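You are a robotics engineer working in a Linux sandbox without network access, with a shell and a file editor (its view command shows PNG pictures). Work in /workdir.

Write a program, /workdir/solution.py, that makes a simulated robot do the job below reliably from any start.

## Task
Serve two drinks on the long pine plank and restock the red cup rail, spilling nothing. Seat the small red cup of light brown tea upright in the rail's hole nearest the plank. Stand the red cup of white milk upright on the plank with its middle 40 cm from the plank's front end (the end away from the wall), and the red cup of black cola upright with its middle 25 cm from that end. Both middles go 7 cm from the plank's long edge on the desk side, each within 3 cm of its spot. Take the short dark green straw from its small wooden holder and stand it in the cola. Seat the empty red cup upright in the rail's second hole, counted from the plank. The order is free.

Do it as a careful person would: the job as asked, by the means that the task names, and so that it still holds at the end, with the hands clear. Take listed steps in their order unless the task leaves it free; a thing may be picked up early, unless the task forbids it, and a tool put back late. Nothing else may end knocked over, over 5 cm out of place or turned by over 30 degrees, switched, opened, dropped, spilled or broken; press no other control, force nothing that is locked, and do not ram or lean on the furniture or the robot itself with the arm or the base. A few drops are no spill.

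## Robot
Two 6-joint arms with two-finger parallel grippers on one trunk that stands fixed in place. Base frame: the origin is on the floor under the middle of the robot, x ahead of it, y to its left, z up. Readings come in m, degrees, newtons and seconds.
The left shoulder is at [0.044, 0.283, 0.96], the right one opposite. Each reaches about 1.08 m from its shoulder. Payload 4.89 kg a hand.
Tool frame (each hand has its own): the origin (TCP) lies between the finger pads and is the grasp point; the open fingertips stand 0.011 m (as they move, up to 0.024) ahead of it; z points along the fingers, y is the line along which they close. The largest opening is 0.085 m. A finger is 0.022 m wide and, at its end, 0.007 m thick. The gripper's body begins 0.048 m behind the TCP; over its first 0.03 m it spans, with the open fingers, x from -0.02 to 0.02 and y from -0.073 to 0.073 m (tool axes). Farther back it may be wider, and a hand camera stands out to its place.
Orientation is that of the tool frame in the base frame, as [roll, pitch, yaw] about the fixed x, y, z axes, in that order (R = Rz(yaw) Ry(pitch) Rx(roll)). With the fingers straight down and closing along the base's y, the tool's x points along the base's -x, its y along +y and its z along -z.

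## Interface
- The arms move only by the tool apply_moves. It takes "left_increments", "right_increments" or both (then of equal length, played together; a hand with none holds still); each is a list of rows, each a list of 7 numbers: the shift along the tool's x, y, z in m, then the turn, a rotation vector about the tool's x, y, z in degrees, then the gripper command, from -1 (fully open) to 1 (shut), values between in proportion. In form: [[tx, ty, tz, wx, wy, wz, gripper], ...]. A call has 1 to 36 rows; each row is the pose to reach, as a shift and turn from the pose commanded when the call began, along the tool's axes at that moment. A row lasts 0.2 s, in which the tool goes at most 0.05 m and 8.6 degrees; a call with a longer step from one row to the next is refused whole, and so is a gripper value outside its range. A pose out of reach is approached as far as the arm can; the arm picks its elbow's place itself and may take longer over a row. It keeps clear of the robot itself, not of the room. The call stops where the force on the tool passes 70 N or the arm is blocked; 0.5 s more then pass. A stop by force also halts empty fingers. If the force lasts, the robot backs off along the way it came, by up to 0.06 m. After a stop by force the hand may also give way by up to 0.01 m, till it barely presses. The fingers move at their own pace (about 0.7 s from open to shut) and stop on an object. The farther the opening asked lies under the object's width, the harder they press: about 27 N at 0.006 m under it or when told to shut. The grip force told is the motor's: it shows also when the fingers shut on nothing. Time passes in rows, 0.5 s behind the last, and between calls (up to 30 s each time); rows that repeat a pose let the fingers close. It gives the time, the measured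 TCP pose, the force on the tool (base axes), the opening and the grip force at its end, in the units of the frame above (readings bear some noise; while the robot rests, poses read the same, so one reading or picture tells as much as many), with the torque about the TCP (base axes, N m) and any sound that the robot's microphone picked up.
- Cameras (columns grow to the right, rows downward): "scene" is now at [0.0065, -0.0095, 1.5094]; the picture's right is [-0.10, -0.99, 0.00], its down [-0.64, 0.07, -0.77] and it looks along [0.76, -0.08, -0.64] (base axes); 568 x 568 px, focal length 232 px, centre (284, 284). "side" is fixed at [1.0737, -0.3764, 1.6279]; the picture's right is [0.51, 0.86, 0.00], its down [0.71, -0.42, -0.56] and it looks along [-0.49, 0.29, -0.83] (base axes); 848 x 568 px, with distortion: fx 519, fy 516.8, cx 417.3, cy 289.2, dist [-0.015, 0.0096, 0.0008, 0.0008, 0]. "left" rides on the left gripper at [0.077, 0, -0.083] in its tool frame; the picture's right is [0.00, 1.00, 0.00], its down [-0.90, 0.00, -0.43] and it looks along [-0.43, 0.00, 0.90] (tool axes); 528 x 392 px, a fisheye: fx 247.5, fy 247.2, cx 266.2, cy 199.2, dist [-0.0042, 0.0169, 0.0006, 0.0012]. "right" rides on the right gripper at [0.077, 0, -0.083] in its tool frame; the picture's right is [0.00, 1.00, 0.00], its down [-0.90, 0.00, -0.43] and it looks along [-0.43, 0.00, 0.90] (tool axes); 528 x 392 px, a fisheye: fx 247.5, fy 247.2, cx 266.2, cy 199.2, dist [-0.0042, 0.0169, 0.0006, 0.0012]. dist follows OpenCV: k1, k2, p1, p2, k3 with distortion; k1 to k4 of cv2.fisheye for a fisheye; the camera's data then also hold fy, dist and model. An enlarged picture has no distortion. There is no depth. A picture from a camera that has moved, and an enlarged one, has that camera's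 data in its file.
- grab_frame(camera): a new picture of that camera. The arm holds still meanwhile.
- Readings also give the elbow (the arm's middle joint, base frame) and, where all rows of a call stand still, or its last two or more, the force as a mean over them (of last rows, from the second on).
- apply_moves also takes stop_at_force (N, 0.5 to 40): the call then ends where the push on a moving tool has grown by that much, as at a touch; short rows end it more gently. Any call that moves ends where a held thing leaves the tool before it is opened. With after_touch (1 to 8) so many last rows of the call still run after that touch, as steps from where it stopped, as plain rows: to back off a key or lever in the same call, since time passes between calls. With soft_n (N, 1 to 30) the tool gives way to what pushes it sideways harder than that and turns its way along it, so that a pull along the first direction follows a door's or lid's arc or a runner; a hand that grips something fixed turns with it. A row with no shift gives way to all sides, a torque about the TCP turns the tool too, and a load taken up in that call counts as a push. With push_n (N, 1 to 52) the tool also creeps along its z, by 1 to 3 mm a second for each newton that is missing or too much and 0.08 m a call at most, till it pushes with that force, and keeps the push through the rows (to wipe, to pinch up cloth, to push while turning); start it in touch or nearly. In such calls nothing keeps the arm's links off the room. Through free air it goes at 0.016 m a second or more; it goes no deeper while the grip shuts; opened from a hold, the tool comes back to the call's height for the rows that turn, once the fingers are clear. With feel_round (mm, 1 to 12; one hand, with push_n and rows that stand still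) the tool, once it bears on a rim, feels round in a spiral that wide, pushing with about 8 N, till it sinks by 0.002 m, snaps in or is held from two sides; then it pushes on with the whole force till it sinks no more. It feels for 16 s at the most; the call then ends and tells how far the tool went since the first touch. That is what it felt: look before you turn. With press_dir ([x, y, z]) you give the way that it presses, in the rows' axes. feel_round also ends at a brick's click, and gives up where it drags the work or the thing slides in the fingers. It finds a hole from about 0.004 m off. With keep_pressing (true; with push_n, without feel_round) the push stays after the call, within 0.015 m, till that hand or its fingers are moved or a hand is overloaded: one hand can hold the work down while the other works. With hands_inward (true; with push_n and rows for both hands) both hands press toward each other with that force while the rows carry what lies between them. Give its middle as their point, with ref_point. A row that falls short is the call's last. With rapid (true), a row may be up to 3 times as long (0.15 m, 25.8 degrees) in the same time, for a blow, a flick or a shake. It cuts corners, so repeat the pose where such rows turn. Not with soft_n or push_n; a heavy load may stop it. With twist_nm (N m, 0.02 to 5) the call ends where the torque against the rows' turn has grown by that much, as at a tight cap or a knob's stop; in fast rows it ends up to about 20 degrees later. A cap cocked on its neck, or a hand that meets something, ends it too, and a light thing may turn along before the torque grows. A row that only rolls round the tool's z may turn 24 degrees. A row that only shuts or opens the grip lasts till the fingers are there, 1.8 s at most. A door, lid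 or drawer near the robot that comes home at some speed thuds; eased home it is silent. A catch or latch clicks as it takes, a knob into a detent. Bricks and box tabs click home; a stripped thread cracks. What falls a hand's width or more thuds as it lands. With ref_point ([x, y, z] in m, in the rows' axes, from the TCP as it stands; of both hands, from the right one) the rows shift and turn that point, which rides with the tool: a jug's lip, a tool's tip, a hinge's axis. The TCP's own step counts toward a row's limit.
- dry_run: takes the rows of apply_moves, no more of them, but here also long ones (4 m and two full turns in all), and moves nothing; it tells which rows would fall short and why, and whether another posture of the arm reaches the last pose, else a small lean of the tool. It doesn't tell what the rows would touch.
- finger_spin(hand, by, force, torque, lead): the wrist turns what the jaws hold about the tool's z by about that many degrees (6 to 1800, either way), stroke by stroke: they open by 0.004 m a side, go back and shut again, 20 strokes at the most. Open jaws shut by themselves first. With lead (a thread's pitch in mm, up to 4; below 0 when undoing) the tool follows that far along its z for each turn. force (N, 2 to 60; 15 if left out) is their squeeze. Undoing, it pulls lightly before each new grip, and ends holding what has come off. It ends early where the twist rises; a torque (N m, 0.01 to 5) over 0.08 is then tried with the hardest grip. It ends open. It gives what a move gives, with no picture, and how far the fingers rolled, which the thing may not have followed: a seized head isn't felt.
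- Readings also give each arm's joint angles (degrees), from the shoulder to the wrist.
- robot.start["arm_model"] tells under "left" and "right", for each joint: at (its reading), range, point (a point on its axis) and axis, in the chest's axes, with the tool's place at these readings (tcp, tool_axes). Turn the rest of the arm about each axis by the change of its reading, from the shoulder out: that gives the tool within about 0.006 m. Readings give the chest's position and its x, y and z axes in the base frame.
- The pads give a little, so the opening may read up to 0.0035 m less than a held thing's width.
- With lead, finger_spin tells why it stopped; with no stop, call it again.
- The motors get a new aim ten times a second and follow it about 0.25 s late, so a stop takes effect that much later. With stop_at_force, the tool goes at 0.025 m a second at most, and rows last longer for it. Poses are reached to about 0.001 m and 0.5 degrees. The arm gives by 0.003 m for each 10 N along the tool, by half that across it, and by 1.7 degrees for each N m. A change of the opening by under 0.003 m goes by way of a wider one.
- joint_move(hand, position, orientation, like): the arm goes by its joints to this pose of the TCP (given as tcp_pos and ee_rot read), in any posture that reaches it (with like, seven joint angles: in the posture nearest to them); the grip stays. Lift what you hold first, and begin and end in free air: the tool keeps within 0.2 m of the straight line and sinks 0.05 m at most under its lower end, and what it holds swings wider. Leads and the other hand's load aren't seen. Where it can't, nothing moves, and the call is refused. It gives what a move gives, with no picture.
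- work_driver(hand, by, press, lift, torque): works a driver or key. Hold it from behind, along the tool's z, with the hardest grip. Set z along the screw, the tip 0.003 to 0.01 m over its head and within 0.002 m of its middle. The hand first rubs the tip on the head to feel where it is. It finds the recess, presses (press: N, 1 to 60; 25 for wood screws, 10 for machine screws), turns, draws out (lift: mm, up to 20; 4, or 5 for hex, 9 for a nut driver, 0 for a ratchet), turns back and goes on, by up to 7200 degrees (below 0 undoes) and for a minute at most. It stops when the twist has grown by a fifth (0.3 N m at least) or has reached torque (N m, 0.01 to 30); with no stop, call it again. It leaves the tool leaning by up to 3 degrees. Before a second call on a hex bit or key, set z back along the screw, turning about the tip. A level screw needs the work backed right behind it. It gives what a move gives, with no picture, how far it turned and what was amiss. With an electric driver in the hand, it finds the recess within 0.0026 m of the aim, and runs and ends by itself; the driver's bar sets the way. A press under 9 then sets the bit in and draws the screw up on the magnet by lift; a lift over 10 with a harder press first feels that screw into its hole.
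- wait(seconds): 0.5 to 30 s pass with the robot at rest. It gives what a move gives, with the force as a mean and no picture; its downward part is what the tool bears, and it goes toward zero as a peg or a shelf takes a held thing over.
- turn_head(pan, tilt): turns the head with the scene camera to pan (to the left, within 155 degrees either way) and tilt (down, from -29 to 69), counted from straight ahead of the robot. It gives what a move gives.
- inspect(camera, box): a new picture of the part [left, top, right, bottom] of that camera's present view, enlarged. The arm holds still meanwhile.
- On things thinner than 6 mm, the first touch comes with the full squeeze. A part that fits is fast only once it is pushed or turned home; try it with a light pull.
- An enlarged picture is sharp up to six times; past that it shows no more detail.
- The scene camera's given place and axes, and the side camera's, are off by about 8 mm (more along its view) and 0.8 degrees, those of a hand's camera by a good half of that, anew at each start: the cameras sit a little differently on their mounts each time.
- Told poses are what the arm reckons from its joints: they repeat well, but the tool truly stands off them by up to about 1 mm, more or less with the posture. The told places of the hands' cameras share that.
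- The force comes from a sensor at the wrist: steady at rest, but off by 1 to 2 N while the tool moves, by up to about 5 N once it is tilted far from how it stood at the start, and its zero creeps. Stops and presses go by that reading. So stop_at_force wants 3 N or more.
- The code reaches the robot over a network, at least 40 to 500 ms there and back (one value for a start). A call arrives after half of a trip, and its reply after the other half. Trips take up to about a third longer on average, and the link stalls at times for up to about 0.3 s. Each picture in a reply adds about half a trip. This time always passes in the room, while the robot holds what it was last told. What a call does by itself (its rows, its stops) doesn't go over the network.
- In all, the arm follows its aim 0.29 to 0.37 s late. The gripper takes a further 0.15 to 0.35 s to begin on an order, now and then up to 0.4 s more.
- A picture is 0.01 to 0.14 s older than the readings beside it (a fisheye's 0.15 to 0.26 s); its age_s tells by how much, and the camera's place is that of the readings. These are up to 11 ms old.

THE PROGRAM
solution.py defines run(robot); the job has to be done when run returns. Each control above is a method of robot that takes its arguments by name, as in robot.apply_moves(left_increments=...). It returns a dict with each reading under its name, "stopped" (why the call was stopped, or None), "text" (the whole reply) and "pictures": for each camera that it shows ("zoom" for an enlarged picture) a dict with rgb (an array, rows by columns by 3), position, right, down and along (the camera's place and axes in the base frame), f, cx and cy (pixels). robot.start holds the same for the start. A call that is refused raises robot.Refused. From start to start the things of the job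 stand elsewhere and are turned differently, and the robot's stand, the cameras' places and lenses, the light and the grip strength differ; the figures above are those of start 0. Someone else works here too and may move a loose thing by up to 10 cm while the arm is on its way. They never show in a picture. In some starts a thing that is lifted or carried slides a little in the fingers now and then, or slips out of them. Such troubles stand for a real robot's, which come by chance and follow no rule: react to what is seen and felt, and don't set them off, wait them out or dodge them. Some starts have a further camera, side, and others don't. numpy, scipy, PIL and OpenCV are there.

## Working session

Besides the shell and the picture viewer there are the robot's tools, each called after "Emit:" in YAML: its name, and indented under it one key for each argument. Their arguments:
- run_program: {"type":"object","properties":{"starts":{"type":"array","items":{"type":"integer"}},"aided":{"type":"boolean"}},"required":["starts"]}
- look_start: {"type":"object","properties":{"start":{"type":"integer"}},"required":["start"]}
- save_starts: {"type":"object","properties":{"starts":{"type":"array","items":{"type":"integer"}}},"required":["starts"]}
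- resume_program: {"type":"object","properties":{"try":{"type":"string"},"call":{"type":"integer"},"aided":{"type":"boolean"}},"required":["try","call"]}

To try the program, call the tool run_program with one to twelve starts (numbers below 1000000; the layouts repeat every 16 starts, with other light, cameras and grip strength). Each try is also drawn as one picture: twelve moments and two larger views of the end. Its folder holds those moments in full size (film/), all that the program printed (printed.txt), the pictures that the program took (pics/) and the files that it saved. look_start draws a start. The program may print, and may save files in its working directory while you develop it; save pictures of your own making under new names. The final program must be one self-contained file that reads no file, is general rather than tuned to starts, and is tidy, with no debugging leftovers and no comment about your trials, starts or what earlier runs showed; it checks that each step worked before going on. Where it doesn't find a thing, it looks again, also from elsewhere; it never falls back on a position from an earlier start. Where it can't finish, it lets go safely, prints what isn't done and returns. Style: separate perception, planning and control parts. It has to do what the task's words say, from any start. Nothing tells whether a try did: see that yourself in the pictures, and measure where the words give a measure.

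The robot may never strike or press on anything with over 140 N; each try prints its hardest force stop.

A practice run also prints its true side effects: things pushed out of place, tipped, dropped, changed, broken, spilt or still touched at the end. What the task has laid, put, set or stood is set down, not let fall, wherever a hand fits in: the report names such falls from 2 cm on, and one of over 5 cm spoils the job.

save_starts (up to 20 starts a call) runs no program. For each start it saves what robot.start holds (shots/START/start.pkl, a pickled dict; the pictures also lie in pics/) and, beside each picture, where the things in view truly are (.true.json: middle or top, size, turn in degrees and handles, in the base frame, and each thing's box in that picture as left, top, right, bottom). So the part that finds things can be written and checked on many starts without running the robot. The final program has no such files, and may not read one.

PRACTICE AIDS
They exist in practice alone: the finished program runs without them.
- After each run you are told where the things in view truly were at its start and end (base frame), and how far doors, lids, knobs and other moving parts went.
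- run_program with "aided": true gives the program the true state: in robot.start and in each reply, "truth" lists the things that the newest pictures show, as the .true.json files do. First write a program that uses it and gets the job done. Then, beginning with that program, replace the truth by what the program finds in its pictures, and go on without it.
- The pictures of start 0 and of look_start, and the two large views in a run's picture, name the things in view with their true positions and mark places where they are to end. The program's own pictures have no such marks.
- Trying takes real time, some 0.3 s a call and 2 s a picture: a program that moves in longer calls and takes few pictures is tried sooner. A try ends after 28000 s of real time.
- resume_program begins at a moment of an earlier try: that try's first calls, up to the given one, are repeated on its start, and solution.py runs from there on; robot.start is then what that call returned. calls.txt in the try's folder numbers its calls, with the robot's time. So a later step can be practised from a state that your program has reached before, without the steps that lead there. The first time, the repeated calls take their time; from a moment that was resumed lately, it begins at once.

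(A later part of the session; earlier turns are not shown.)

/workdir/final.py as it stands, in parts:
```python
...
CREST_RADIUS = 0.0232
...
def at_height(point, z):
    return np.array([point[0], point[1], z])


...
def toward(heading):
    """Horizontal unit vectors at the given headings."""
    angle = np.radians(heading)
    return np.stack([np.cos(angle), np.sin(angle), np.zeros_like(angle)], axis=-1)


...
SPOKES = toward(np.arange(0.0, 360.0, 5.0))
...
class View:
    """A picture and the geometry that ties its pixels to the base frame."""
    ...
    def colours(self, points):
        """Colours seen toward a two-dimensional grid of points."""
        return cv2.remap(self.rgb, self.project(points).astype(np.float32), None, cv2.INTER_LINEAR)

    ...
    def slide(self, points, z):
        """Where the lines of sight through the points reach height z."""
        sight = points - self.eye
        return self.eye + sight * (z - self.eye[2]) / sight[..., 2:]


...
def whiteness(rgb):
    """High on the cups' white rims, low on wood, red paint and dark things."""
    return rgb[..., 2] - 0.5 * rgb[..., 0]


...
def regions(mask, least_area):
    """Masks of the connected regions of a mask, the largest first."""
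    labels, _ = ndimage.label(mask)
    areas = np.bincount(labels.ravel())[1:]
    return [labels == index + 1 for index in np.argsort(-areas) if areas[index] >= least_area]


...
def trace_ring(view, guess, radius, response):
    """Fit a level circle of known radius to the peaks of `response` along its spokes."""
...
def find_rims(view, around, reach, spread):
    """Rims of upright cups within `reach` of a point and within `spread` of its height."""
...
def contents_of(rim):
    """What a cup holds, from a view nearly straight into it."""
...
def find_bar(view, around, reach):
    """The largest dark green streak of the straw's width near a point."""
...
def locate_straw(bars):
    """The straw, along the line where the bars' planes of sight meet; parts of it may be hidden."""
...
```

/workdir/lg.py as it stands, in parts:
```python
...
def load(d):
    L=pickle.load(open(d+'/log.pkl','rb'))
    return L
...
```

Emit:
run_program:
  starts: [140,141,142,143,144,145,146,147,148,149,150,151]

```text
start 140: the program ran to its end; ended at 411 s after 256 calls; force stops 0; side effects: none; picture: runs/046_start140/film.png
truly, at the start (base frame, m): blue-marked cup middle [0.587, -0.209, 0.832], turned -142.0 degrees; fourth cup rail hole top [0.517, -0.065, 0.775], turned -90.0 degrees; cup middle [0.519, 0.028, 0.799], turned 10.0 degrees; serving plank top [0.75, -0.18, 0.808], turned -90.0 degrees; cup middle [0.513, 0.116, 0.799], turned -40.0 degrees; short stirring straw middle [0.621, 0.225, 0.791], turned -50.0 degrees; cup middle [0.68, 0.082, 0.774], turned 46.0 degrees; third cup rail hole top [0.519, 0.028, 0.775], turned -90.0 degrees; straw holder middle [0.618, 0.229, 0.764], turned -50.0 degrees; usb connector middle [0.838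, 0.253, 0.755], turned -74.0 degrees; barrel connector middle [0.842, 0.298, 0.755], turned -115.0 degrees
truly, at the end (base frame, m): blue-marked cup middle [0.518, -0.066, 0.799], turned -142.0 degrees; fourth cup rail hole top [0.517, -0.065, 0.775], turned -90.0 degrees; cup middle [0.853, -0.18, 0.832], turned 13.0 degrees; serving plank top [0.75, -0.18, 0.808], turned -90.0 degrees; cup middle [0.702, -0.18, 0.832], turned -39.0 degrees; short stirring straw middle [0.702, -0.179, 0.847], turned -38.0 degrees; cup middle [0.519, 0.029, 0.799], turned 40.0 degrees; third cup rail hole top [0.519, 0.028, 0.775], turned -90.0 degrees
truly, parts that move: tripod head knob turns from 0 (shut) to 270 (open) degrees: 0 at the start, 0 to 0 on the way, 0 at the end; tripod head plate turns from 0 (shut) to 180 (open) degrees: 0 at the start, 0 to 0 on the way, 0 at the end
Setback: the empty cup is not seen under the hand.
All done.

start 141: the program ran to its end; ended at 459 s after 242 calls; force stops 0; side effects: none; picture: runs/046_start141/film.png
truly, at the start (base frame, m): blue-marked cup middle [0.637, -0.209, 0.832], turned -142.0 degrees; fourth cup rail hole top [0.567, -0.065, 0.775], turned -90.0 degrees; cup middle [0.569, 0.028, 0.799], turned 10.0 degrees; serving plank top [0.8, -0.18, 0.808], turned -90.0 degrees; cup middle [0.563, 0.116, 0.799], turned -40.0 degrees; short stirring straw middle [0.671, 0.225, 0.791], turned -50.0 degrees; cup middle [0.754, 0.083, 0.774], turned -79.0 degrees; third cup rail hole top [0.569, 0.028, 0.775], turned -90.0 degrees; straw holder middle [0.668, 0.229, 0.764], turned -50.0 degrees
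truly, at the end (base frame, m): blue-marked cup middle [0.568, -0.066, 0.799], turned -142.0 degrees; fourth cup rail hole top [0.567, -0.065, 0.775], turned -90.0 degrees; cup middle [0.902, -0.18, 0.832], turned 12.0 degrees; serving plank top [0.8, -0.18, 0.808], turned -90.0 degrees; cup middle [0.752, -0.18, 0.832], turned -38.0 degrees; short stirring straw middle [0.752, -0.179, 0.847], turned -37.0 degrees; cup middle [0.57, 0.028, 0.799], turned -74.0 degrees; third cup rail hole top [0.569, 0.028, 0.775], turned -90.0 degrees
truly, parts that move: tripod head plate turns from 0 (shut) to 180 (open) degrees: 0 at the start, 0 to 0 on the way, 0 at the end; hole punch lever turns from 0 (shut) to 20 (open) degrees: -0 at the start, -0 to -0 on the way, -0 at the end; tripod head knob turns from 0 (shut) to 270 (open) degrees: 0 at the start, 0 to 0 on the way, 0 at the end; binder cover turns from 0 (shut) to 175 (open) degrees: -0 at the start, -0 to -0 on the way, -0 at the end
All done.

start 142: the program ran to its end; ended at 433 s after 239 calls; force stops 0; side effects: none; picture: runs/046_start142/film.png
truly, at the start (base frame, m): blue-marked cup middle [0.581, -0.221, 0.832], turned -115.0 degrees; fourth cup rail hole top [0.517, -0.065, 0.775], turned -90.0 degrees; cup middle [0.519, 0.028, 0.799], turned 10.0 degrees; serving plank top [0.75, -0.18, 0.808], turned -90.0 degrees; cup middle [0.513, 0.116, 0.799], turned -40.0 degrees; short stirring straw middle [0.621, 0.225, 0.791], turned -50.0 degrees; cup middle [0.716, 0.062, 0.774], turned -23.0 degrees; third cup rail hole top [0.519, 0.028, 0.775], turned -90.0 degrees; straw holder middle [0.618, 0.229, 0.764], turned -50.0 degrees; usb connector middle [0.838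, 0.253, 0.755], turned -74.0 degrees; barrel connector middle [0.842, 0.298, 0.755], turned -115.0 degrees
truly, at the end (base frame, m): blue-marked cup middle [0.517, -0.067, 0.799], turned -116.0 degrees; fourth cup rail hole top [0.517, -0.065, 0.775], turned -90.0 degrees; cup middle [0.852, -0.179, 0.832], turned 13.0 degrees; serving plank top [0.75, -0.18, 0.808], turned -90.0 degrees; cup middle [0.702, -0.18, 0.832], turned -39.0 degrees; short stirring straw middle [0.703, -0.18, 0.847], turned -38.0 degrees; cup middle [0.52, 0.027, 0.799], turned -19.0 degrees; third cup rail hole top [0.519, 0.028, 0.775], turned -90.0 degrees
truly, parts that move: tripod head knob turns from 0 (shut) to 270 (open) degrees: 0 at the start, 0 to 0 on the way, 0 at the end; tripod head plate turns from 0 (shut) to 180 (open) degrees: 0 at the start, 0 to 0 on the way, 0 at the end
All done.

start 143: the program ran to its end; ended at 389 s after 234 calls; force stops 0; side effects: none; picture: runs/046_start143/film.png
truly, at the start (base frame, m): blue-marked cup middle [0.542, -0.143, 0.832], turned 74.0 degrees; fourth cup rail hole top [0.467, -0.065, 0.775], turned -90.0 degrees; cup middle [0.469, 0.028, 0.799], turned 10.0 degrees; serving plank top [0.7, -0.18, 0.808], turned -90.0 degrees; cup middle [0.463, 0.116, 0.799], turned -40.0 degrees; short stirring straw middle [0.571, 0.225, 0.791], turned -50.0 degrees; cup middle [0.68, 0.07, 0.774], turned -90.0 degrees; third cup rail hole top [0.469, 0.028, 0.775], turned -90.0 degrees; straw holder middle [0.568, 0.229, 0.764], turned -50.0 degrees; usb connector middle [0.788, 0.253, 0.755], turned -74.0 degrees
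truly, at the end (base frame, m): blue-marked cup middle [0.467, -0.066, 0.799], turned 74.0 degrees; fourth cup rail hole top [0.467, -0.065, 0.775], turned -90.0 degrees; cup middle [0.801, -0.18, 0.832], turned 11.0 degrees; serving plank top [0.7, -0.18, 0.808], turned -90.0 degrees; cup middle [0.652, -0.18, 0.832], turned -38.0 degrees; short stirring straw middle [0.653, -0.179, 0.847], turned -39.0 degrees; cup middle [0.468, 0.028, 0.799], turned -88.0 degrees; third cup rail hole top [0.469, 0.028, 0.775], turned -90.0 degrees
truly, parts that move: tripod head knob turns from 0 (shut) to 270 (open) degrees: 0 at the start, 0 to 0 on the way, 0 at the end; tripod head plate turns from 0 (shut) to 180 (open) degrees: 0 at the start, 0 to 0 on the way, 0 at the end
All done.

start 144: the program ran to its end; ended at 675 s after 353 calls; force stops 0; side effects: none; picture: runs/046_start144/film.png
truly, at the start (base frame, m): blue-marked cup middle [0.601, -0.274, 0.832], turned -116.0 degrees; fourth cup rail hole top [0.567, -0.115, 0.775], turned -90.0 degrees; cup middle [0.569, -0.022, 0.799], turned 10.0 degrees; serving plank top [0.8, -0.23, 0.808], turned -90.0 degrees; cup middle [0.563, 0.066, 0.799], turned -40.0 degrees; short stirring straw middle [0.671, 0.175, 0.791], turned -50.0 degrees; cup middle [0.726, 0.007, 0.774], turned 129.0 degrees; third cup rail hole top [0.569, -0.022, 0.775], turned -90.0 degrees; straw holder middle [0.668, 0.179, 0.764], turned -50.0 degrees
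truly, at the end (base frame, m): blue-marked cup middle [0.567, -0.116, 0.799], turned -116.0 degrees; fourth cup rail hole top [0.567, -0.115, 0.775], turned -90.0 degrees; cup middle [0.902, -0.23, 0.832], turned 13.0 degrees; serving plank top [0.8, -0.23, 0.808], turned -90.0 degrees; cup middle [0.752, -0.23, 0.832], turned -38.0 degrees; short stirring straw middle [0.752, -0.23, 0.847], turned -39.0 degrees; cup middle [0.569, -0.022, 0.799], turned 134.0 degrees; third cup rail hole top [0.569, -0.022, 0.775], turned -90.0 degrees
truly, parts that move: tripod head plate turns from 0 (shut) to 180 (open) degrees: 0 at the start, 0 to 0 on the way, 0 at the end; tripod head knob turns from 0 (shut) to 270 (open) degrees: 0 at the start, 0 to 0 on the way, 0 at the end
Setback: the straw is not seen in the hand.
Setback: the straw is not seen in the hand.
Setback: the straw is not seen in the hand.
All done.

start 145: the program ran to its end; ended at 445 s after 245 calls; force stops 0; side effects: none; picture: runs/046_start145/film.png
truly, at the start (base frame, m): blue-marked cup middle [0.649, -0.148, 0.832], turned 139.0 degrees; fourth cup rail hole top [0.567, -0.065, 0.775], turned -90.0 degrees; cup middle [0.569, 0.028, 0.799], turned 10.0 degrees; serving plank top [0.8, -0.18, 0.808], turned -90.0 degrees; cup middle [0.563, 0.116, 0.799], turned -40.0 degrees; short stirring straw middle [0.671, 0.225, 0.791], turned -50.0 degrees; cup middle [0.754, 0.077, 0.774], turned -37.0 degrees; third cup rail hole top [0.569, 0.028, 0.775], turned -90.0 degrees; straw holder middle [0.668, 0.229, 0.764], turned -50.0 degrees; barrel connector middle [0.892, 0.298, 0.755], turned -115.0 degrees; usb connector middle [0.888, 0.253, 0.755], turned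 -74.0 degrees
truly, at the end (base frame, m): blue-marked cup middle [0.566, -0.066, 0.799], turned 140.0 degrees; fourth cup rail hole top [0.567, -0.065, 0.775], turned -90.0 degrees; cup middle [0.9, -0.181, 0.832], turned 9.0 degrees; serving plank top [0.8, -0.18, 0.808], turned -90.0 degrees; cup middle [0.751, -0.181, 0.832], turned -40.0 degrees; short stirring straw middle [0.759, -0.179, 0.843], turned -72.0 degrees; cup middle [0.568, 0.027, 0.799], turned -37.0 degrees; third cup rail hole top [0.569, 0.028, 0.775], turned -90.0 degrees
truly, parts that move: tripod head knob turns from 0 (shut) to 270 (open) degrees: 0 at the start, 0 to 0 on the way, 0 at the end; tripod head plate turns from 0 (shut) to 180 (open) degrees: 0 at the start, 0 to 0 on the way, 0 at the end; hole punch lever turns from 0 (shut) to 20 (open) degrees: -0 at the start, -0 to -0 on the way, -0 at the end
All done.

start 146: the program ran to its end; ended at 441 s after 252 calls; force stops 0; side effects: none; picture: runs/046_start146/film.png
truly, at the start (base frame, m): blue-marked cup middle [0.637, -0.16, 0.832], turned -73.0 degrees; fourth cup rail hole top [0.567, -0.065, 0.775], turned -90.0 degrees; cup middle [0.569, 0.028, 0.799], turned 10.0 degrees; serving plank top [0.8, -0.18, 0.808], turned -90.0 degrees; cup middle [0.563, 0.116, 0.799], turned -40.0 degrees; short stirring straw middle [0.671, 0.225, 0.791], turned -50.0 degrees; cup middle [0.748, 0.07, 0.774], turned 147.0 degrees; third cup rail hole top [0.569, 0.028, 0.775], turned -90.0 degrees; straw holder middle [0.668, 0.229, 0.764], turned -50.0 degrees
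truly, at the end (base frame, m): blue-marked cup middle [0.567, -0.066, 0.799], turned -73.0 degrees; fourth cup rail hole top [0.567, -0.065, 0.775], turned -90.0 degrees; cup middle [0.901, -0.18, 0.832], turned 11.0 degrees; serving plank top [0.8, -0.18, 0.808], turned -90.0 degrees; cup middle [0.751, -0.18, 0.832], turned -39.0 degrees; short stirring straw middle [0.751, -0.18, 0.847], turned -37.0 degrees; cup middle [0.569, 0.028, 0.799], turned 148.0 degrees; third cup rail hole top [0.569, 0.028, 0.775], turned -90.0 degrees
truly, parts that move: tripod head knob turns from 0 (shut) to 270 (open) degrees: 0 at the start, 0 to 0 on the way, 0 at the end; tripod head plate turns from 0 (shut) to 180 (open) degrees: 0 at the start, 0 to 0 on the way, 0 at the end; hole punch lever turns from 0 (shut) to 20 (open) degrees: -0 at the start, -0 to -0 on the way, -0 at the end
Setback: the empty cup is not on its spot.
Setback: another cup stands on the spot.
Setback: another cup stands on the spot.
Setback: another cup stands on the spot.
Setback: another cup stands on the spot.
Setback: another cup stands on the spot.
Setback: another cup stands on the spot.
Not done: empty.

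start 147: the program ran to its end; ended at 655 s after 391 calls; force stops 0; side effects: none; picture: runs/046_start147/film.png
truly, at the start (base frame, m): blue-marked cup middle [0.543, -0.176, 0.832], turned 10.0 degrees; fourth cup rail hole top [0.467, -0.065, 0.775], turned -90.0 degrees; cup middle [0.469, 0.028, 0.799], turned 10.0 degrees; serving plank top [0.7, -0.18, 0.808], turned -90.0 degrees; cup middle [0.463, 0.116, 0.799], turned -40.0 degrees; short stirring straw middle [0.571, 0.225, 0.791], turned -50.0 degrees; cup middle [0.643, 0.068, 0.774], turned -80.0 degrees; third cup rail hole top [0.469, 0.028, 0.775], turned -90.0 degrees; straw holder middle [0.568, 0.229, 0.764], turned -50.0 degrees; usb connector middle [0.788, 0.253, 0.755], turned -74.0 degrees; barrel connector middle [0.792, 0.298, 0.755], turned -115.0 degrees
truly, at the end (base frame, m): blue-marked cup middle [0.467, -0.066, 0.799], turned 12.0 degrees; fourth cup rail hole top [0.467, -0.065, 0.775], turned -90.0 degrees; cup middle [0.802, -0.18, 0.832], turned 12.0 degrees; serving plank top [0.7, -0.18, 0.808], turned -90.0 degrees; cup middle [0.652, -0.18, 0.832], turned -38.0 degrees; short stirring straw middle [0.53, -0.089, 0.753], turned 157.0 degrees; cup middle [0.47, 0.027, 0.799], turned -77.0 degrees; third cup rail hole top [0.469, 0.028, 0.775], turned -90.0 degrees
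truly, parts that move: tripod head knob turns from 0 (shut) to 270 (open) degrees: 0 at the start, 0 to 0 on the way, 0 at the end; tripod head plate turns from 0 (shut) to 180 (open) degrees: 0 at the start, 0 to 0 on the way, 0 at the end
Setback: a move was stopped: stopped in row 16 (right hand): the held thing left the tool; the commanded pose is now the measured one.
Setback: the fingers closed on nothing.
Setback: the fingers closed on nothing.
Setback: the fingers closed on nothing.
Setback: the fingers closed on nothing.
Setback: the fingers closed on nothing.
Setback: the fingers closed on nothing.
Not done: straw.

start 148: the program ran to its end; ended at 375 s after 242 calls; force stops 0; side effects: none; picture: runs/046_start148/film.png
truly, at the start (base frame, m): blue-marked cup middle [0.61, -0.164, 0.832], turned -146.0 degrees; fourth cup rail hole top [0.567, -0.065, 0.775], turned -90.0 degrees; cup middle [0.569, 0.028, 0.799], turned 10.0 degrees; serving plank top [0.8, -0.18, 0.808], turned -90.0 degrees; cup middle [0.563, 0.116, 0.799], turned -40.0 degrees; short stirring straw middle [0.671, 0.225, 0.791], turned -50.0 degrees; cup middle [0.743, 0.069, 0.774], turned -86.0 degrees; third cup rail hole top [0.569, 0.028, 0.775], turned -90.0 degrees; straw holder middle [0.668, 0.229, 0.764], turned -50.0 degrees
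truly, at the end (base frame, m): blue-marked cup middle [0.568, -0.067, 0.799], turned -145.0 degrees; fourth cup rail hole top [0.567, -0.065, 0.775], turned -90.0 degrees; cup middle [0.903, -0.18, 0.832], turned 11.0 degrees; serving plank top [0.8, -0.18, 0.808], turned -90.0 degrees; cup middle [0.753, -0.18, 0.832], turned -38.0 degrees; short stirring straw middle [0.755, -0.18, 0.847], turned -37.0 degrees; cup middle [0.569, 0.027, 0.799], turned -85.0 degrees; third cup rail hole top [0.569, 0.028, 0.775], turned -90.0 degrees
truly, parts that move: tripod head knob turns from 0 (shut) to 270 (open) degrees: 0 at the start, 0 to 0 on the way, 0 at the end; tripod head plate turns from 0 (shut) to 180 (open) degrees: 0 at the start, 0 to 0 on the way, 0 at the end; hole punch lever turns from 0 (shut) to 20 (open) degrees: -0 at the start, -0 to -0 on the way, -0 at the end
All done.

start 149: the program ran to its end; ended at 381 s after 233 calls; force stops 0; side effects: none; picture: runs/046_start149/film.png
truly, at the start (base frame, m): blue-marked cup middle [0.603, -0.192, 0.832], turned 4.0 degrees; fourth cup rail hole top [0.517, -0.115, 0.775], turned -90.0 degrees; cup middle [0.519, -0.022, 0.799], turned 10.0 degrees; serving plank top [0.75, -0.23, 0.808], turned -90.0 degrees; cup middle [0.513, 0.066, 0.799], turned -40.0 degrees; short stirring straw middle [0.621, 0.175, 0.791], turned -50.0 degrees; cup middle [0.73, 0.02, 0.774], turned -90.0 degrees; third cup rail hole top [0.519, -0.022, 0.775], turned -90.0 degrees; straw holder middle [0.618, 0.179, 0.764], turned -50.0 degrees; usb connector middle [0.838, 0.203, 0.755], turned -74.0 degrees; barrel connector middle [0.842, 0.248, 0.755], turned -115.0 degrees
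truly, at the end (base frame, m): blue-marked cup middle [0.517, -0.116, 0.799], turned 5.0 degrees; fourth cup rail hole top [0.517, -0.115, 0.775], turned -90.0 degrees; cup middle [0.852, -0.23, 0.832], turned 11.0 degrees; serving plank top [0.75, -0.23, 0.808], turned -90.0 degrees; cup middle [0.702, -0.23, 0.832], turned -39.0 degrees; short stirring straw middle [0.699, -0.237, 0.843], turned -39.0 degrees; cup middle [0.52, -0.022, 0.799], turned -87.0 degrees; third cup rail hole top [0.519, -0.022, 0.775], turned -90.0 degrees
truly, parts that move: tripod head plate turns from 0 (shut) to 180 (open) degrees: 0 at the start, 0 to 0 on the way, 0 at the end; tripod head knob turns from 0 (shut) to 270 (open) degrees: 0 at the start, 0 to 0 on the way, 0 at the end
All done.

start 150: the program ran to its end; ended at 394 s after 242 calls; force stops 0; side effects: none; picture: runs/046_start150/film.png
truly, at the start (base frame, m): blue-marked cup middle [0.649, -0.205, 0.832], turned -102.0 degrees; fourth cup rail hole top [0.567, -0.065, 0.775], turned -90.0 degrees; cup middle [0.569, 0.028, 0.799], turned 10.0 degrees; serving plank top [0.8, -0.18, 0.808], turned -90.0 degrees; cup middle [0.563, 0.116, 0.799], turned -40.0 degrees; short stirring straw middle [0.671, 0.225, 0.791], turned -50.0 degrees; cup middle [0.752, 0.087, 0.774], turned 172.0 degrees; third cup rail hole top [0.569, 0.028, 0.775], turned -90.0 degrees; straw holder middle [0.668, 0.229, 0.764], turned -50.0 degrees; usb connector middle [0.888, 0.253, 0.755], turned -74.0 degrees; barrel connector middle [0.892, 0.298, 0.755], turned -115.0 degrees
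truly, at the end (base frame, m): blue-marked cup middle [0.568, -0.067, 0.799], turned -102.0 degrees; fourth cup rail hole top [0.567, -0.065, 0.775], turned -90.0 degrees; cup middle [0.902, -0.181, 0.832], turned 11.0 degrees; serving plank top [0.8, -0.18, 0.808], turned -90.0 degrees; cup middle [0.752, -0.181, 0.832], turned -38.0 degrees; short stirring straw middle [0.752, -0.18, 0.847], turned -37.0 degrees; cup middle [0.569, 0.028, 0.799], turned 174.0 degrees; third cup rail hole top [0.569, 0.028, 0.775], turned -90.0 degrees
truly, parts that move: tripod head plate turns from 0 (shut) to 180 (open) degrees: 0 at the start, 0 to 0 on the way, 0 at the end; hole punch lever turns from 0 (shut) to 20 (open) degrees: -0 at the start, -0 to -0 on the way, -0 at the end; tripod head knob turns from 0 (shut) to 270 (open) degrees: 0 at the start, 0 to 0 on the way, 0 at the end
All done.

start 151: the program ran to its end; ended at 387 s after 238 calls; force stops 0; side effects: none; picture: runs/046_start151/film.png
truly, at the start (base frame, m): blue-marked cup middle [0.653, -0.19, 0.832], turned -112.0 degrees; fourth cup rail hole top [0.567, -0.115, 0.775], turned -90.0 degrees; cup middle [0.569, -0.022, 0.799], turned 10.0 degrees; serving plank top [0.8, -0.23, 0.808], turned -90.0 degrees; cup middle [0.563, 0.066, 0.799], turned -40.0 degrees; short stirring straw middle [0.671, 0.175, 0.791], turned -50.0 degrees; cup middle [0.731, 0.019, 0.774], turned -23.0 degrees; third cup rail hole top [0.569, -0.022, 0.775], turned -90.0 degrees; straw holder middle [0.668, 0.179, 0.764], turned -50.0 degrees; usb connector middle [0.888, 0.203, 0.755], turned -74.0 degrees; barrel connector middle [0.892, 0.248, 0.755], turned -115.0 degrees
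truly, at the end (base frame, m): blue-marked cup middle [0.567, -0.117, 0.799], turned -113.0 degrees; fourth cup rail hole top [0.567, -0.115, 0.775], turned -90.0 degrees; cup middle [0.902, -0.229, 0.832], turned 10.0 degrees; serving plank top [0.8, -0.23, 0.808], turned -90.0 degrees; cup middle [0.752, -0.23, 0.832], turned -39.0 degrees; short stirring straw middle [0.75, -0.237, 0.843], turned -35.0 degrees; cup middle [0.57, -0.023, 0.799], turned -20.0 degrees; third cup rail hole top [0.569, -0.022, 0.775], turned -90.0 degrees
truly, parts that move: tripod head knob turns from 0 (shut) to 270 (open) degrees: 0 at the start, 0 to 0 on the way, 0 at the end; tripod head plate turns from 0 (shut) to 180 (open) degrees: 0 at the start, 0 to 0 on the way, 0 at the end
All done.
```

```bash
cd /workdir && cat > sheet.py <<'EOF'
import sys,glob
from PIL import Image, ImageDraw
def sheet(d,names,out,cols=4,w=330,h=260):
    fs=[glob.glob(f'{d}/pics/{n}*.png')[0] for n in names]
    o=Image.new('RGB',(cols*w,-(-len(fs)//cols)*h))
    for i,f in enumerate(fs):
        im=Image.open(f).convert('RGB'); im.thumbnail((w,h)); ImageDraw.Draw(im).text((3,3),f.split('/')[-1],fill='yellow'); o.paste(im,(i%cols*w,i//cols*h))
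    o.save(out)
def names(d,lo,hi=9999): return [n for n in sorted(f.split('/')[-1][:3] for f in glob.glob(d+'/pics/*.png')) if lo<=int(n)<=hi]
if __name__=='__main__':
    d=glob.glob('runs/'+sys.argv[1])[0]; sheet(d,names(d,int(sys.argv[2]),int(sys.argv[3])),sys.argv[4],6,220,180)
EOF
python3 sheet.py 046_start146 170 250 v146.png; python3 sheet.py 046_start144 215 345 v144.png; python3 sheet.py 046_start147 215 320 v147.png
```

```text
(no output)
```

View /workdir/v146.png

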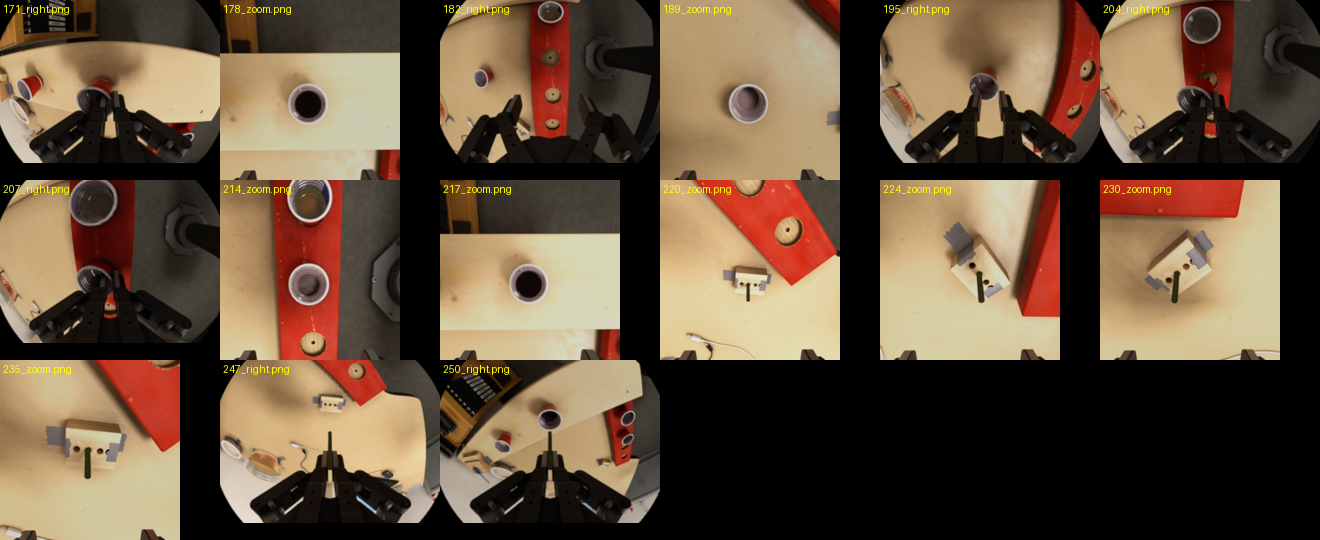

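View /workdir/v144.png

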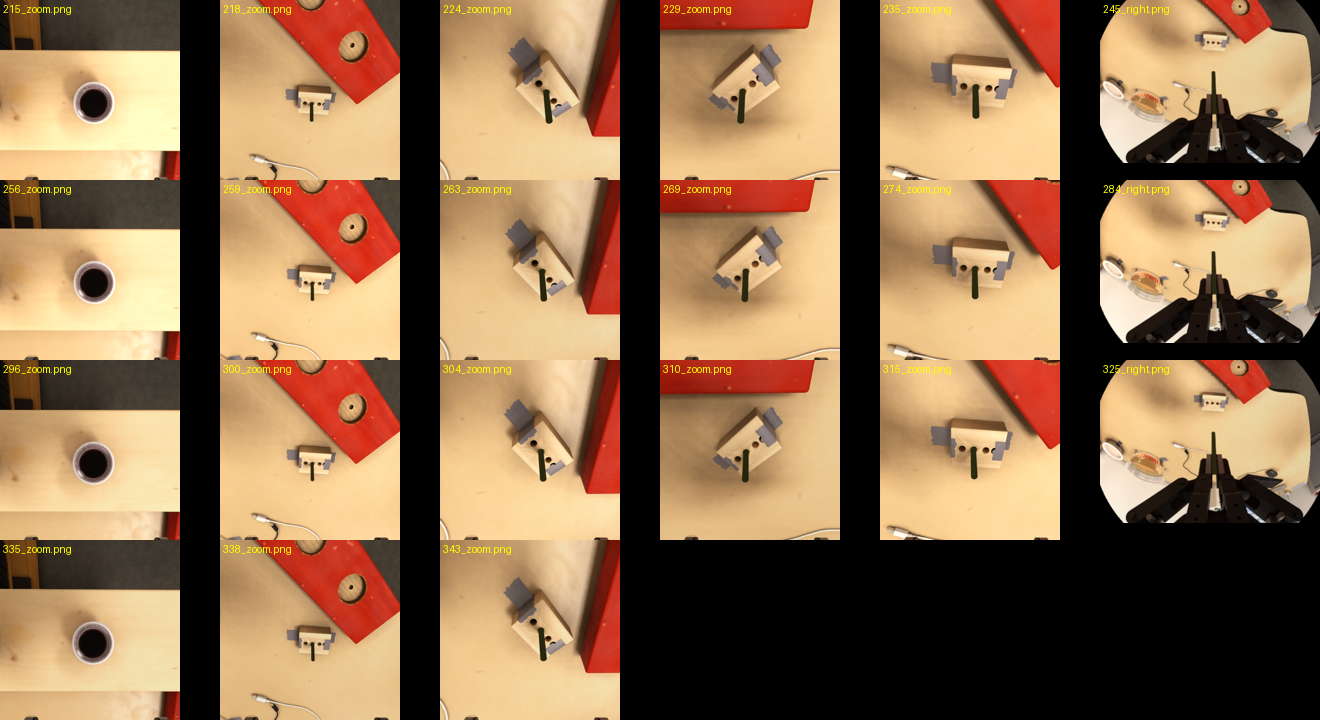

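View /workdir/v147.png

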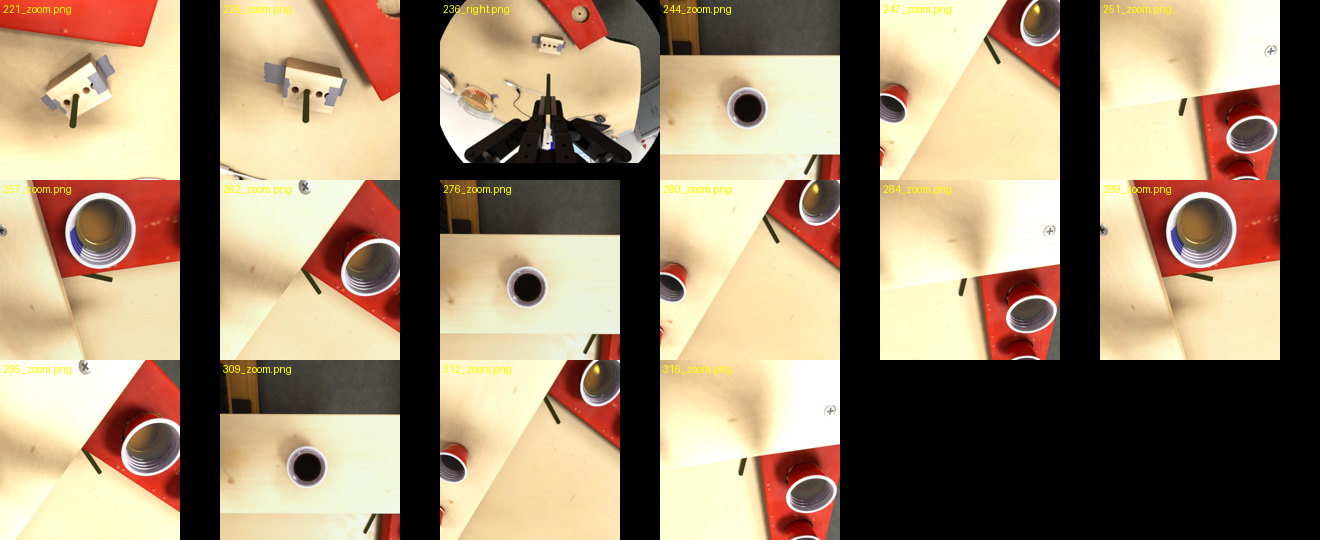

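```bash
cd /workdir && cat > chk146.py <<'EOF'
from final import *
import json,glob
from PIL import Image
def V(f):
    q=json.load(open(f[:-3]+'json')); q['rgb']=np.array(Image.open(f).convert('RGB')); return View(q)
if __name__=='__main__':
  v=V('runs/046_start146/pics/214_zoom.png')
  for r in find_rims(v,np.array([0.569,0.028,0.821]),0.03,0.03): print(r.centre,r.support,contents_of(r))
  for dz in(-0.01,-0.005,0,0.005,0.01):
    r=trace_ring(v,np.array([0.569,0.028,0.821+dz]),CREST_RADIUS,rim_crest); print(dz,r.centre,r.support)
  c=at_height(r.centre,0.821)
  off=np.arange(0.018,0.028,0.0004)
  rgb=v.colours(c+SPOKES[:,None]*off[:,None]); print(np.round(off*1000,1)); print(np.round(whiteness(rgb).mean(0))); print(np.round(rgb[...,2].mean(0)))
  for n in('245','284','325'):
    a=np.array(Image.open(f'runs/046_start144/pics/{n}_right.png').convert('RGB')).astype(np.float32)
    a=cv2.GaussianBlur(a,(0,0),0.8)
    for y in (178,190,205,220):
        x=260+a[y,260:290,1].argmin(); print(n,y,x,a[y,x-2:x+3].round().astype(int).tolist())
  im=Image.open('runs/046_start146/pics/214_zoom.png').crop((170,210,360,400)).resize((570,570))
  im2=Image.open('runs/046_start144/pics/245_right.png').crop((200,150,340,290)).resize((570,570))
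  o=Image.new('RGB',(1140,570)); o.paste(im,(0,0)); o.paste(im2,(570,0)); o.save('v146b.png')
EOF
python3 chk146.py
```

```text
[0.57197647 0.02682755 0.81178335] 1.0 empty
-0.01 [0.57197993 0.02682738 0.81179106] 1.0
-0.005 [0.57198098 0.02682719 0.81176762] 1.0
0 [0.57197863 0.02682476 0.81177475] 1.0
0.005 [0.5719735  0.02682553 0.8117792 ] 1.0
0.01 [0.5719774  0.02682951 0.81179429] 1.0
[18.  18.4 18.8 19.2 19.6 20.  20.4 20.8 21.2 21.6 22.  22.4 22.8 23.2
 23.6 24.  24.4 24.8 25.2 25.6 26.  26.4 26.8 27.2 27.6 28. ]
[ 41.  43.  47.  49.  51.  56.  65.  76.  85.  92.  94.  90.  74.  40.
  -3. -33. -44. -48. -49. -50. -51. -51. -52. -52. -53. -53.]
[104. 109. 116. 121. 125. 135. 152. 171. 186. 197. 201. 197. 175. 127.
  69.  34.  24.  22.  22.  22.  22.  22.  23.  23.  23.  23.]
245 178 273 [[47, 40, 15], [47, 40, 15], [47, 39, 14], [50, 40, 14], [73, 59, 28]]
245 190 274 [[46, 40, 16], [46, 40, 16], [45, 39, 14], [50, 44, 18], [81, 74, 43]]
245 205 274 [[44, 39, 15], [44, 39, 15], [45, 38, 14], [50, 40, 14], [74, 60, 29]]
245 220 271 [[62, 52, 22], [45, 39, 13], [42, 39, 14], [42, 39, 15], [43, 40, 15]]
284 178 273 [[48, 41, 15], [48, 42, 16], [48, 40, 14], [52, 42, 14], [75, 61, 30]]
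284 190 274 [[48, 42, 16], [48, 41, 16], [47, 40, 15], [52, 46, 19], [85, 77, 45]]
284 205 274 [[47, 42, 17], [48, 42, 17], [48, 41, 16], [52, 43, 15], [75, 61, 30]]
284 220 271 [[64, 53, 23], [47, 41, 14], [45, 41, 15], [46, 42, 16], [46, 42, 17]]
325 178 273 [[47, 40, 15], [47, 39, 15], [47, 38, 13], [56, 43, 16], [92, 75, 42]]
325 190 274 [[47, 40, 15], [46, 40, 15], [46, 39, 14], [52, 44, 18], [84, 76, 45]]
325 205 274 [[46, 40, 16], [46, 40, 15], [45, 39, 14], [51, 42, 15], [80, 65, 34]]
325 220 275 [[44, 40, 16], [44, 40, 16], [43, 39, 15], [45, 41, 15], [69, 64, 34]]
```

View /workdir/v146b.png

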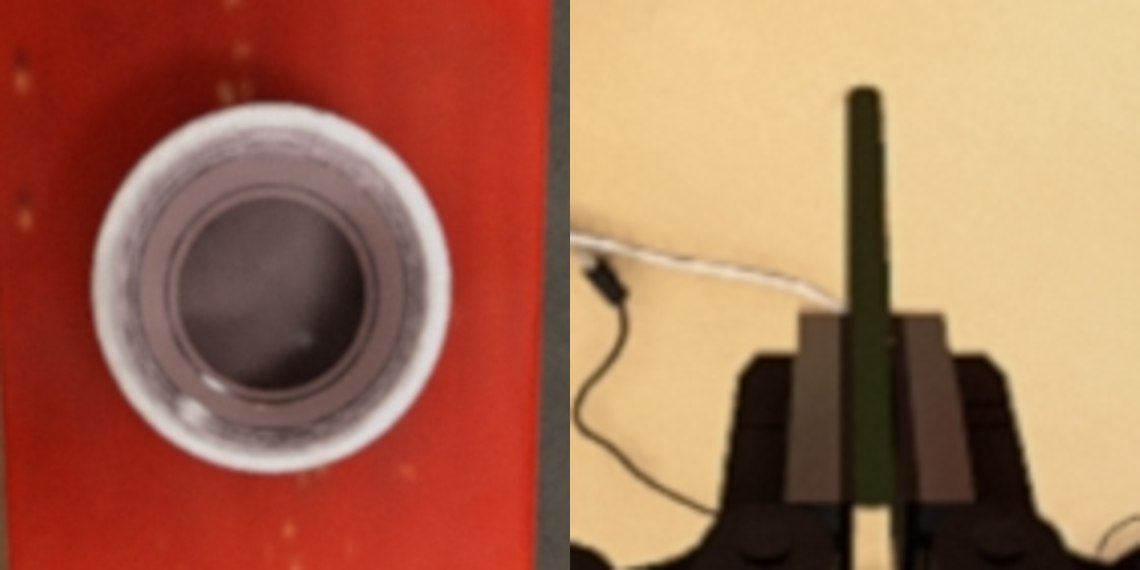

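```bash
cd /workdir && cat > stat_straw.py <<'EOF'
from final import *
import final,json,glob,re
from PIL import Image
from chk146 import V
rows=[]
ds=[d for d in sorted(glob.glob('runs/*')) if int(d.split('start')[1])>=100 and not d.startswith(('runs/043','runs/044','runs/045'))]
seen=set()
for d in ds:
    s=d.split('start')[1]
    if s in seen: continue
    res={'zoom':[],'right':[]}
    for f in sorted(glob.glob(d+'/pics/*.png'))[4:]:
        kind=f.split('_')[-1][:-4]
        if kind not in res: continue
        a=cv2.GaussianBlur(np.array(Image.open(f).convert('RGB')).astype(np.float32),(0,0),1.0)
        r,g,b=np.moveaxis(a,-1,0)
        wood=(g>100)&(r<250)&(b<0.9*g)&(b>0.5*g)&(r<1.4*g)
        if wood.sum()<500: continue
        m=(g>1.5*b+3)&(r<1.3*g)&(g<80)
        if kind=='right':
            k=np.zeros_like(m); k[150:215,245:290]=1; m&=k
        for reg in regions(ndimage.binary_opening(m,iterations=2),150 if kind=='right' else 900)[:1]:
            core=ndimage.binary_erosion(reg,iterations=1 if kind=='right' else 3)
            if core.sum()>50: res[kind].append((np.percentile((r/g)[core],75),np.median((r/np.maximum(g,1))[wood]),np.median((b/g)[core]),np.median(g[core])))
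    if res['zoom'] and res['right']:
        seen.add(s); rows.append((s,np.median(res['zoom'],0),np.median(res['right'],0)))
rows.sort(key=lambda r:r[2][0])
for s,z,r in rows[::3]+rows[-6:]: print(s,np.round(z,2),np.round(r,2),round(z[0]/z[1],2),round(r[0]/r[1],2))
Z=np.array([r[1] for r in rows]);R=np.array([r[2] for r in rows]);print(len(rows),Z.min(0),Z.max(0),R.min(0),R.max(0))
EOF
python3 stat_straw.py 2>/dev/null; cat > chk147.py <<'EOF'
from final import *
from chk146 import V
near=np.array([0.53,-0.08,0.77])
for ns in (('251','257','262'),('284','289','295')):
    bars=[find_bar(V(f'runs/046_start147/pics/{n}_zoom.png'),near,0.09) for n in ns]
    print([b is not None for b in bars], locate_straw(list(filter(None,bars))))
print('true ends',np.array([0.53,-0.089,0.753])+0.035*np.array([[1],[-1]])*toward(67))
EOF
python3 chk147.py; grep -h contents_of runs/040*/trace.txt runs/045*/trace.txt runs/041*/trace.txt | python3 -c "
import sys,re,collections,numpy as np
D=collections.defaultdict(list)
for l in sys.stdin:
    m=re.search(r'(\w+)\(\S+ \S+ (\S+)\)',l); z=float(m[2]); t=min((796,821,854),key=lambda t:abs(t-z)); D[m[1],t].append(z-t)
for k,v in sorted(D.items()): print(k,len(v),np.round(np.percentile(v,[0,10,50,90,100]),1))"
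```

```text
121 [ 0.86  1.15  0.44 52.71] [ 0.95  1.15  0.43 42.41] 0.75 0.83
140 [ 0.97  1.19  0.38 49.31] [ 1.    1.19  0.36 40.56] 0.82 0.84
130 [ 0.91  1.2   0.42 38.81] [ 1.01  1.19  0.41 42.66] 0.76 0.85
131 [ 0.97  1.18  0.37 51.64] [ 1.02  1.16  0.34 38.38] 0.82 0.88
111 [ 1.    1.13  0.37 50.54] [ 1.04  1.16  0.31 37.53] 0.88 0.89
141 [ 0.95  1.24  0.43 43.27] [ 1.05  1.23  0.4  41.43] 0.76 0.85
124 [ 0.93  1.15  0.42 39.46] [ 1.05  1.16  0.41 34.81] 0.81 0.91
149 [ 0.99  1.06  0.38 50.11] [ 1.06  1.12  0.38 41.89] 0.93 0.94
107 [ 1.    1.16  0.38 45.89] [ 1.07  1.18  0.35 36.72] 0.86 0.91
122 [ 0.99  1.19  0.29 36.31] [ 1.08  1.17  0.34 43.79] 0.83 0.92
136 [ 0.98  1.14  0.45 54.11] [ 1.09  1.13  0.42 43.04] 0.86 0.96
129 [ 1.01  1.19  0.3  34.1 ] [ 1.1   1.19  0.34 43.15] 0.84 0.93
109 [ 1.    1.18  0.33 39.54] [ 1.1   1.2   0.32 37.7 ] 0.85 0.92
145 [ 1.05  1.26  0.37 49.77] [ 1.11  1.26  0.35 43.97] 0.83 0.88
125 [ 1.01  1.24  0.39 56.07] [ 1.12  1.2   0.36 43.53] 0.82 0.94
137 [ 1.01  1.22  0.36 40.98] [ 1.12  1.23  0.33 34.44] 0.83 0.91
148 [ 1.05  1.25  0.45 52.49] [ 1.17  1.23  0.41 39.71] 0.84 0.95
137 [ 1.01  1.22  0.36 40.98] [ 1.12  1.23  0.33 34.44] 0.83 0.91
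146 [ 1.02  1.12  0.38 42.22] [ 1.14  1.18  0.36 34.67] 0.91 0.97
135 [ 0.93  1.22  0.41 44.48] [ 1.15  1.22  0.41 47.94] 0.76 0.95
148 [ 1.05  1.25  0.45 52.49] [ 1.17  1.23  0.41 39.71] 0.84 0.95
138 [ 1.05  1.13  0.39 43.56] [ 1.18  1.2   0.34 33.76] 0.93 0.99
144 [ 1.01  1.22  0.38 39.48] [ 1.19  1.2   0.38 41.56] 0.83 1.0
51 [ 0.85847294  1.0605924   0.28962928 28.977974  ] [ 1.0516601   1.2630615   0.47190103 60.027718  ] [ 0.95162845  1.0854132   0.30562186 29.11356   ] [ 1.1916438  1.2550623  0.4395625 48.741673 ]
[True, True, True] Straw(tip=array([ 0.53418029, -0.09242217,  0.75628691]), foot=array([ 0.56132822, -0.02799339,  0.75283384]))
[True, True, True] Straw(tip=array([ 0.53435566, -0.0918921 ,  0.7564591 ]), foot=array([ 0.56160723, -0.02752792,  0.7526375 ]))
true ends [[ 0.54367559 -0.05678233  0.753     ]
 [ 0.51632441 -0.12121767  0.753     ]]
('cola', 821) 38 [3.4 3.7 4.9 5.4 6.1]
('cola', 854) 39 [-0.5  0.   2.5  3.4  4. ]
('empty', 796) 90 [1.  1.3 2.6 3.4 4.1]
('empty', 821) 107 [3.2 3.6 4.7 5.3 5.9]
('milk', 821) 38 [3.4 3.9 4.8 5.4 5.6]
('milk', 854) 29 [1.2 1.7 2.7 3.7 3.9]
('tea', 821) 29 [3.2 3.6 4.6 5.3 5.4]
('tea', 854) 38 [-0.2  1.4  2.7  3.2  4. ]
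```

```bash
cd /workdir && python3 - <<'EOF'
from final import *
from chk146 import V
import glob,json
for s in (146,145):
  for f in sorted(glob.glob(f'runs/046_start{s}/pics/*_zoom.png')):
    v=V(f); c=v.slide(v.eye+v.axes@np.array([*((np.array(v.rgb.shape[1::-1])*[.5,.58]-v.middle)/v.focal),1]),0.825)
    for r in find_rims(v,c,0.03,0.04)[:1]:
        q=json.load(open(f[:-3]+'json'))
        print(s,f[-12:],contents_of(r),np.round(r.centre*1000,1),np.round(v.eye*1000),q['f'],q['age_s'])
EOF
sed -n 176,196p runs/046_start146/calls.txt
```

```text
146 034_zoom.png milk [571.9  26.4 811.8] [ 569.   28. 1037.] 528.8 0.22
146 038_zoom.png cola [565.8 114.9 811.8] [ 563.  117. 1038.] 528.8 0.193
146 044_zoom.png empty [751.4  68.6 784.4] [ 712.   44. 1008.] 528.8 0.21
146 047_zoom.png tea [ 639.9 -161.3  842.2] [ 637. -159. 1071.] 528.8 0.205
146 081_zoom.png tea [ 640.  -161.3  841.9] [ 638. -159. 1073.] 528.8 0.219
146 107_zoom.png tea [570.1 -67.  811.8] [ 568.  -65. 1034.] 528.8 0.19
146 117_zoom.png milk [571.9  26.6 812. ] [ 568.   29. 1043.] 528.8 0.208
146 146_zoom.png milk [ 905.6 -181.5  842.9] [ 823. -203. 1054.] 528.8 0.19
146 153_zoom.png cola [565.6 115.1 812. ] [ 563.  118. 1042.] 528.8 0.194
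146 178_zoom.png cola [ 754.2 -181.2  841.9] [ 752. -180. 1070.] 528.8 0.205
146 189_zoom.png empty [751.4  68.9 784.1] [ 713.   44. 1010.] 528.8 0.212
146 214_zoom.png empty [572.   26.8 811.8] [ 570.   28. 1034.] 528.8 0.193
146 217_zoom.png cola [ 754.2 -180.8  842.1] [ 753. -179. 1074.] 528.8 0.211
146 260_zoom.png cola [ 756.3 -181.   841.2] [ 688. -202. 1039.] 528.8 0.22
145 036_zoom.png milk [570.4  27.  822. ] [ 570.   28. 1040.] 528.8 0.25
145 039_zoom.png cola [564.4 115.5 822.4] [ 563.  116. 1041.] 528.8 0.252
145 045_zoom.png empty [754.9  76.  795. ] [ 716.   50. 1010.] 528.8 0.23
145 049_zoom.png tea [ 650.7 -148.8  852.9] [ 650. -148. 1074.] 528.8 0.255
145 085_zoom.png tea [ 650.5 -149.   852.8] [ 650. -148. 1076.] 528.8 0.243
145 111_zoom.png tea [567.9 -66.8 822.1] [ 568.  -65. 1040.] 528.8 0.233
145 122_zoom.png milk [570.3  26.8 822.4] [ 569.   28. 1044.] 528.8 0.233
145 151_zoom.png milk [ 900.8 -181.8  853.4] [ 823. -203. 1058.] 528.8 0.238
145 158_zoom.png cola [564.3 115.2 822.2] [ 563.  117. 1045.] 528.8 0.261
145 183_zoom.png cola [ 752.8 -181.5  852.3] [ 752. -180. 1073.] 528.8 0.25
145 194_zoom.png empty [755.1  76.  794.9] [ 718.   50. 1012.] 528.8 0.252
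145 219_zoom.png empty [569.8  26.2 822.1] [ 570.   27. 1040.] 528.8 0.257
145 222_zoom.png cola [ 752.7 -181.6  853.1] [ 752. -180. 1075.] 528.8 0.252
145 263_zoom.png cola [ 752.2 -181.5  851.8] [ 687. -204. 1041.] 528.8 0.258
145 266_zoom.png tea [567.8 -66.9 822.2] [ 567.  -66. 1045.] 528.8 0.24
145 272_zoom.png milk [ 900.9 -181.8  853.1] [ 821. -203. 1060.] 528.8 0.258
145 275_zoom.png cola [ 752.5 -181.6  853.1] [ 752. -181. 1073.] 528.8 0.25
145 279_zoom.png empty [569.5  26.1 822.3] [ 569.   28. 1045.] 528.8 0.248
145 282_zoom.png cola [ 752.5 -181.7  852. ] [ 688. -203. 1044.] 528.8 0.233
176 307.3 s apply_moves
177 310.3 s apply_moves
178 310.6 s dry_run
179 313.2 s apply_moves
180 315.7 s apply_moves
181 316.0 s inspect
182 316.5 s dry_run
183 320.3 s apply_moves
184 320.6 s inspect
185 321.1 s dry_run
186 325.2 s apply_moves
187 325.4 s inspect
188 326.0 s dry_run
189 329.2 s apply_moves
190 331.3 s apply_moves
191 331.6 s inspect
192 333.9 s apply_moves
193 334.3 s dry_run
194 339.0 s apply_moves
195 341.2 s apply_moves
196 341.5 s inspect
```

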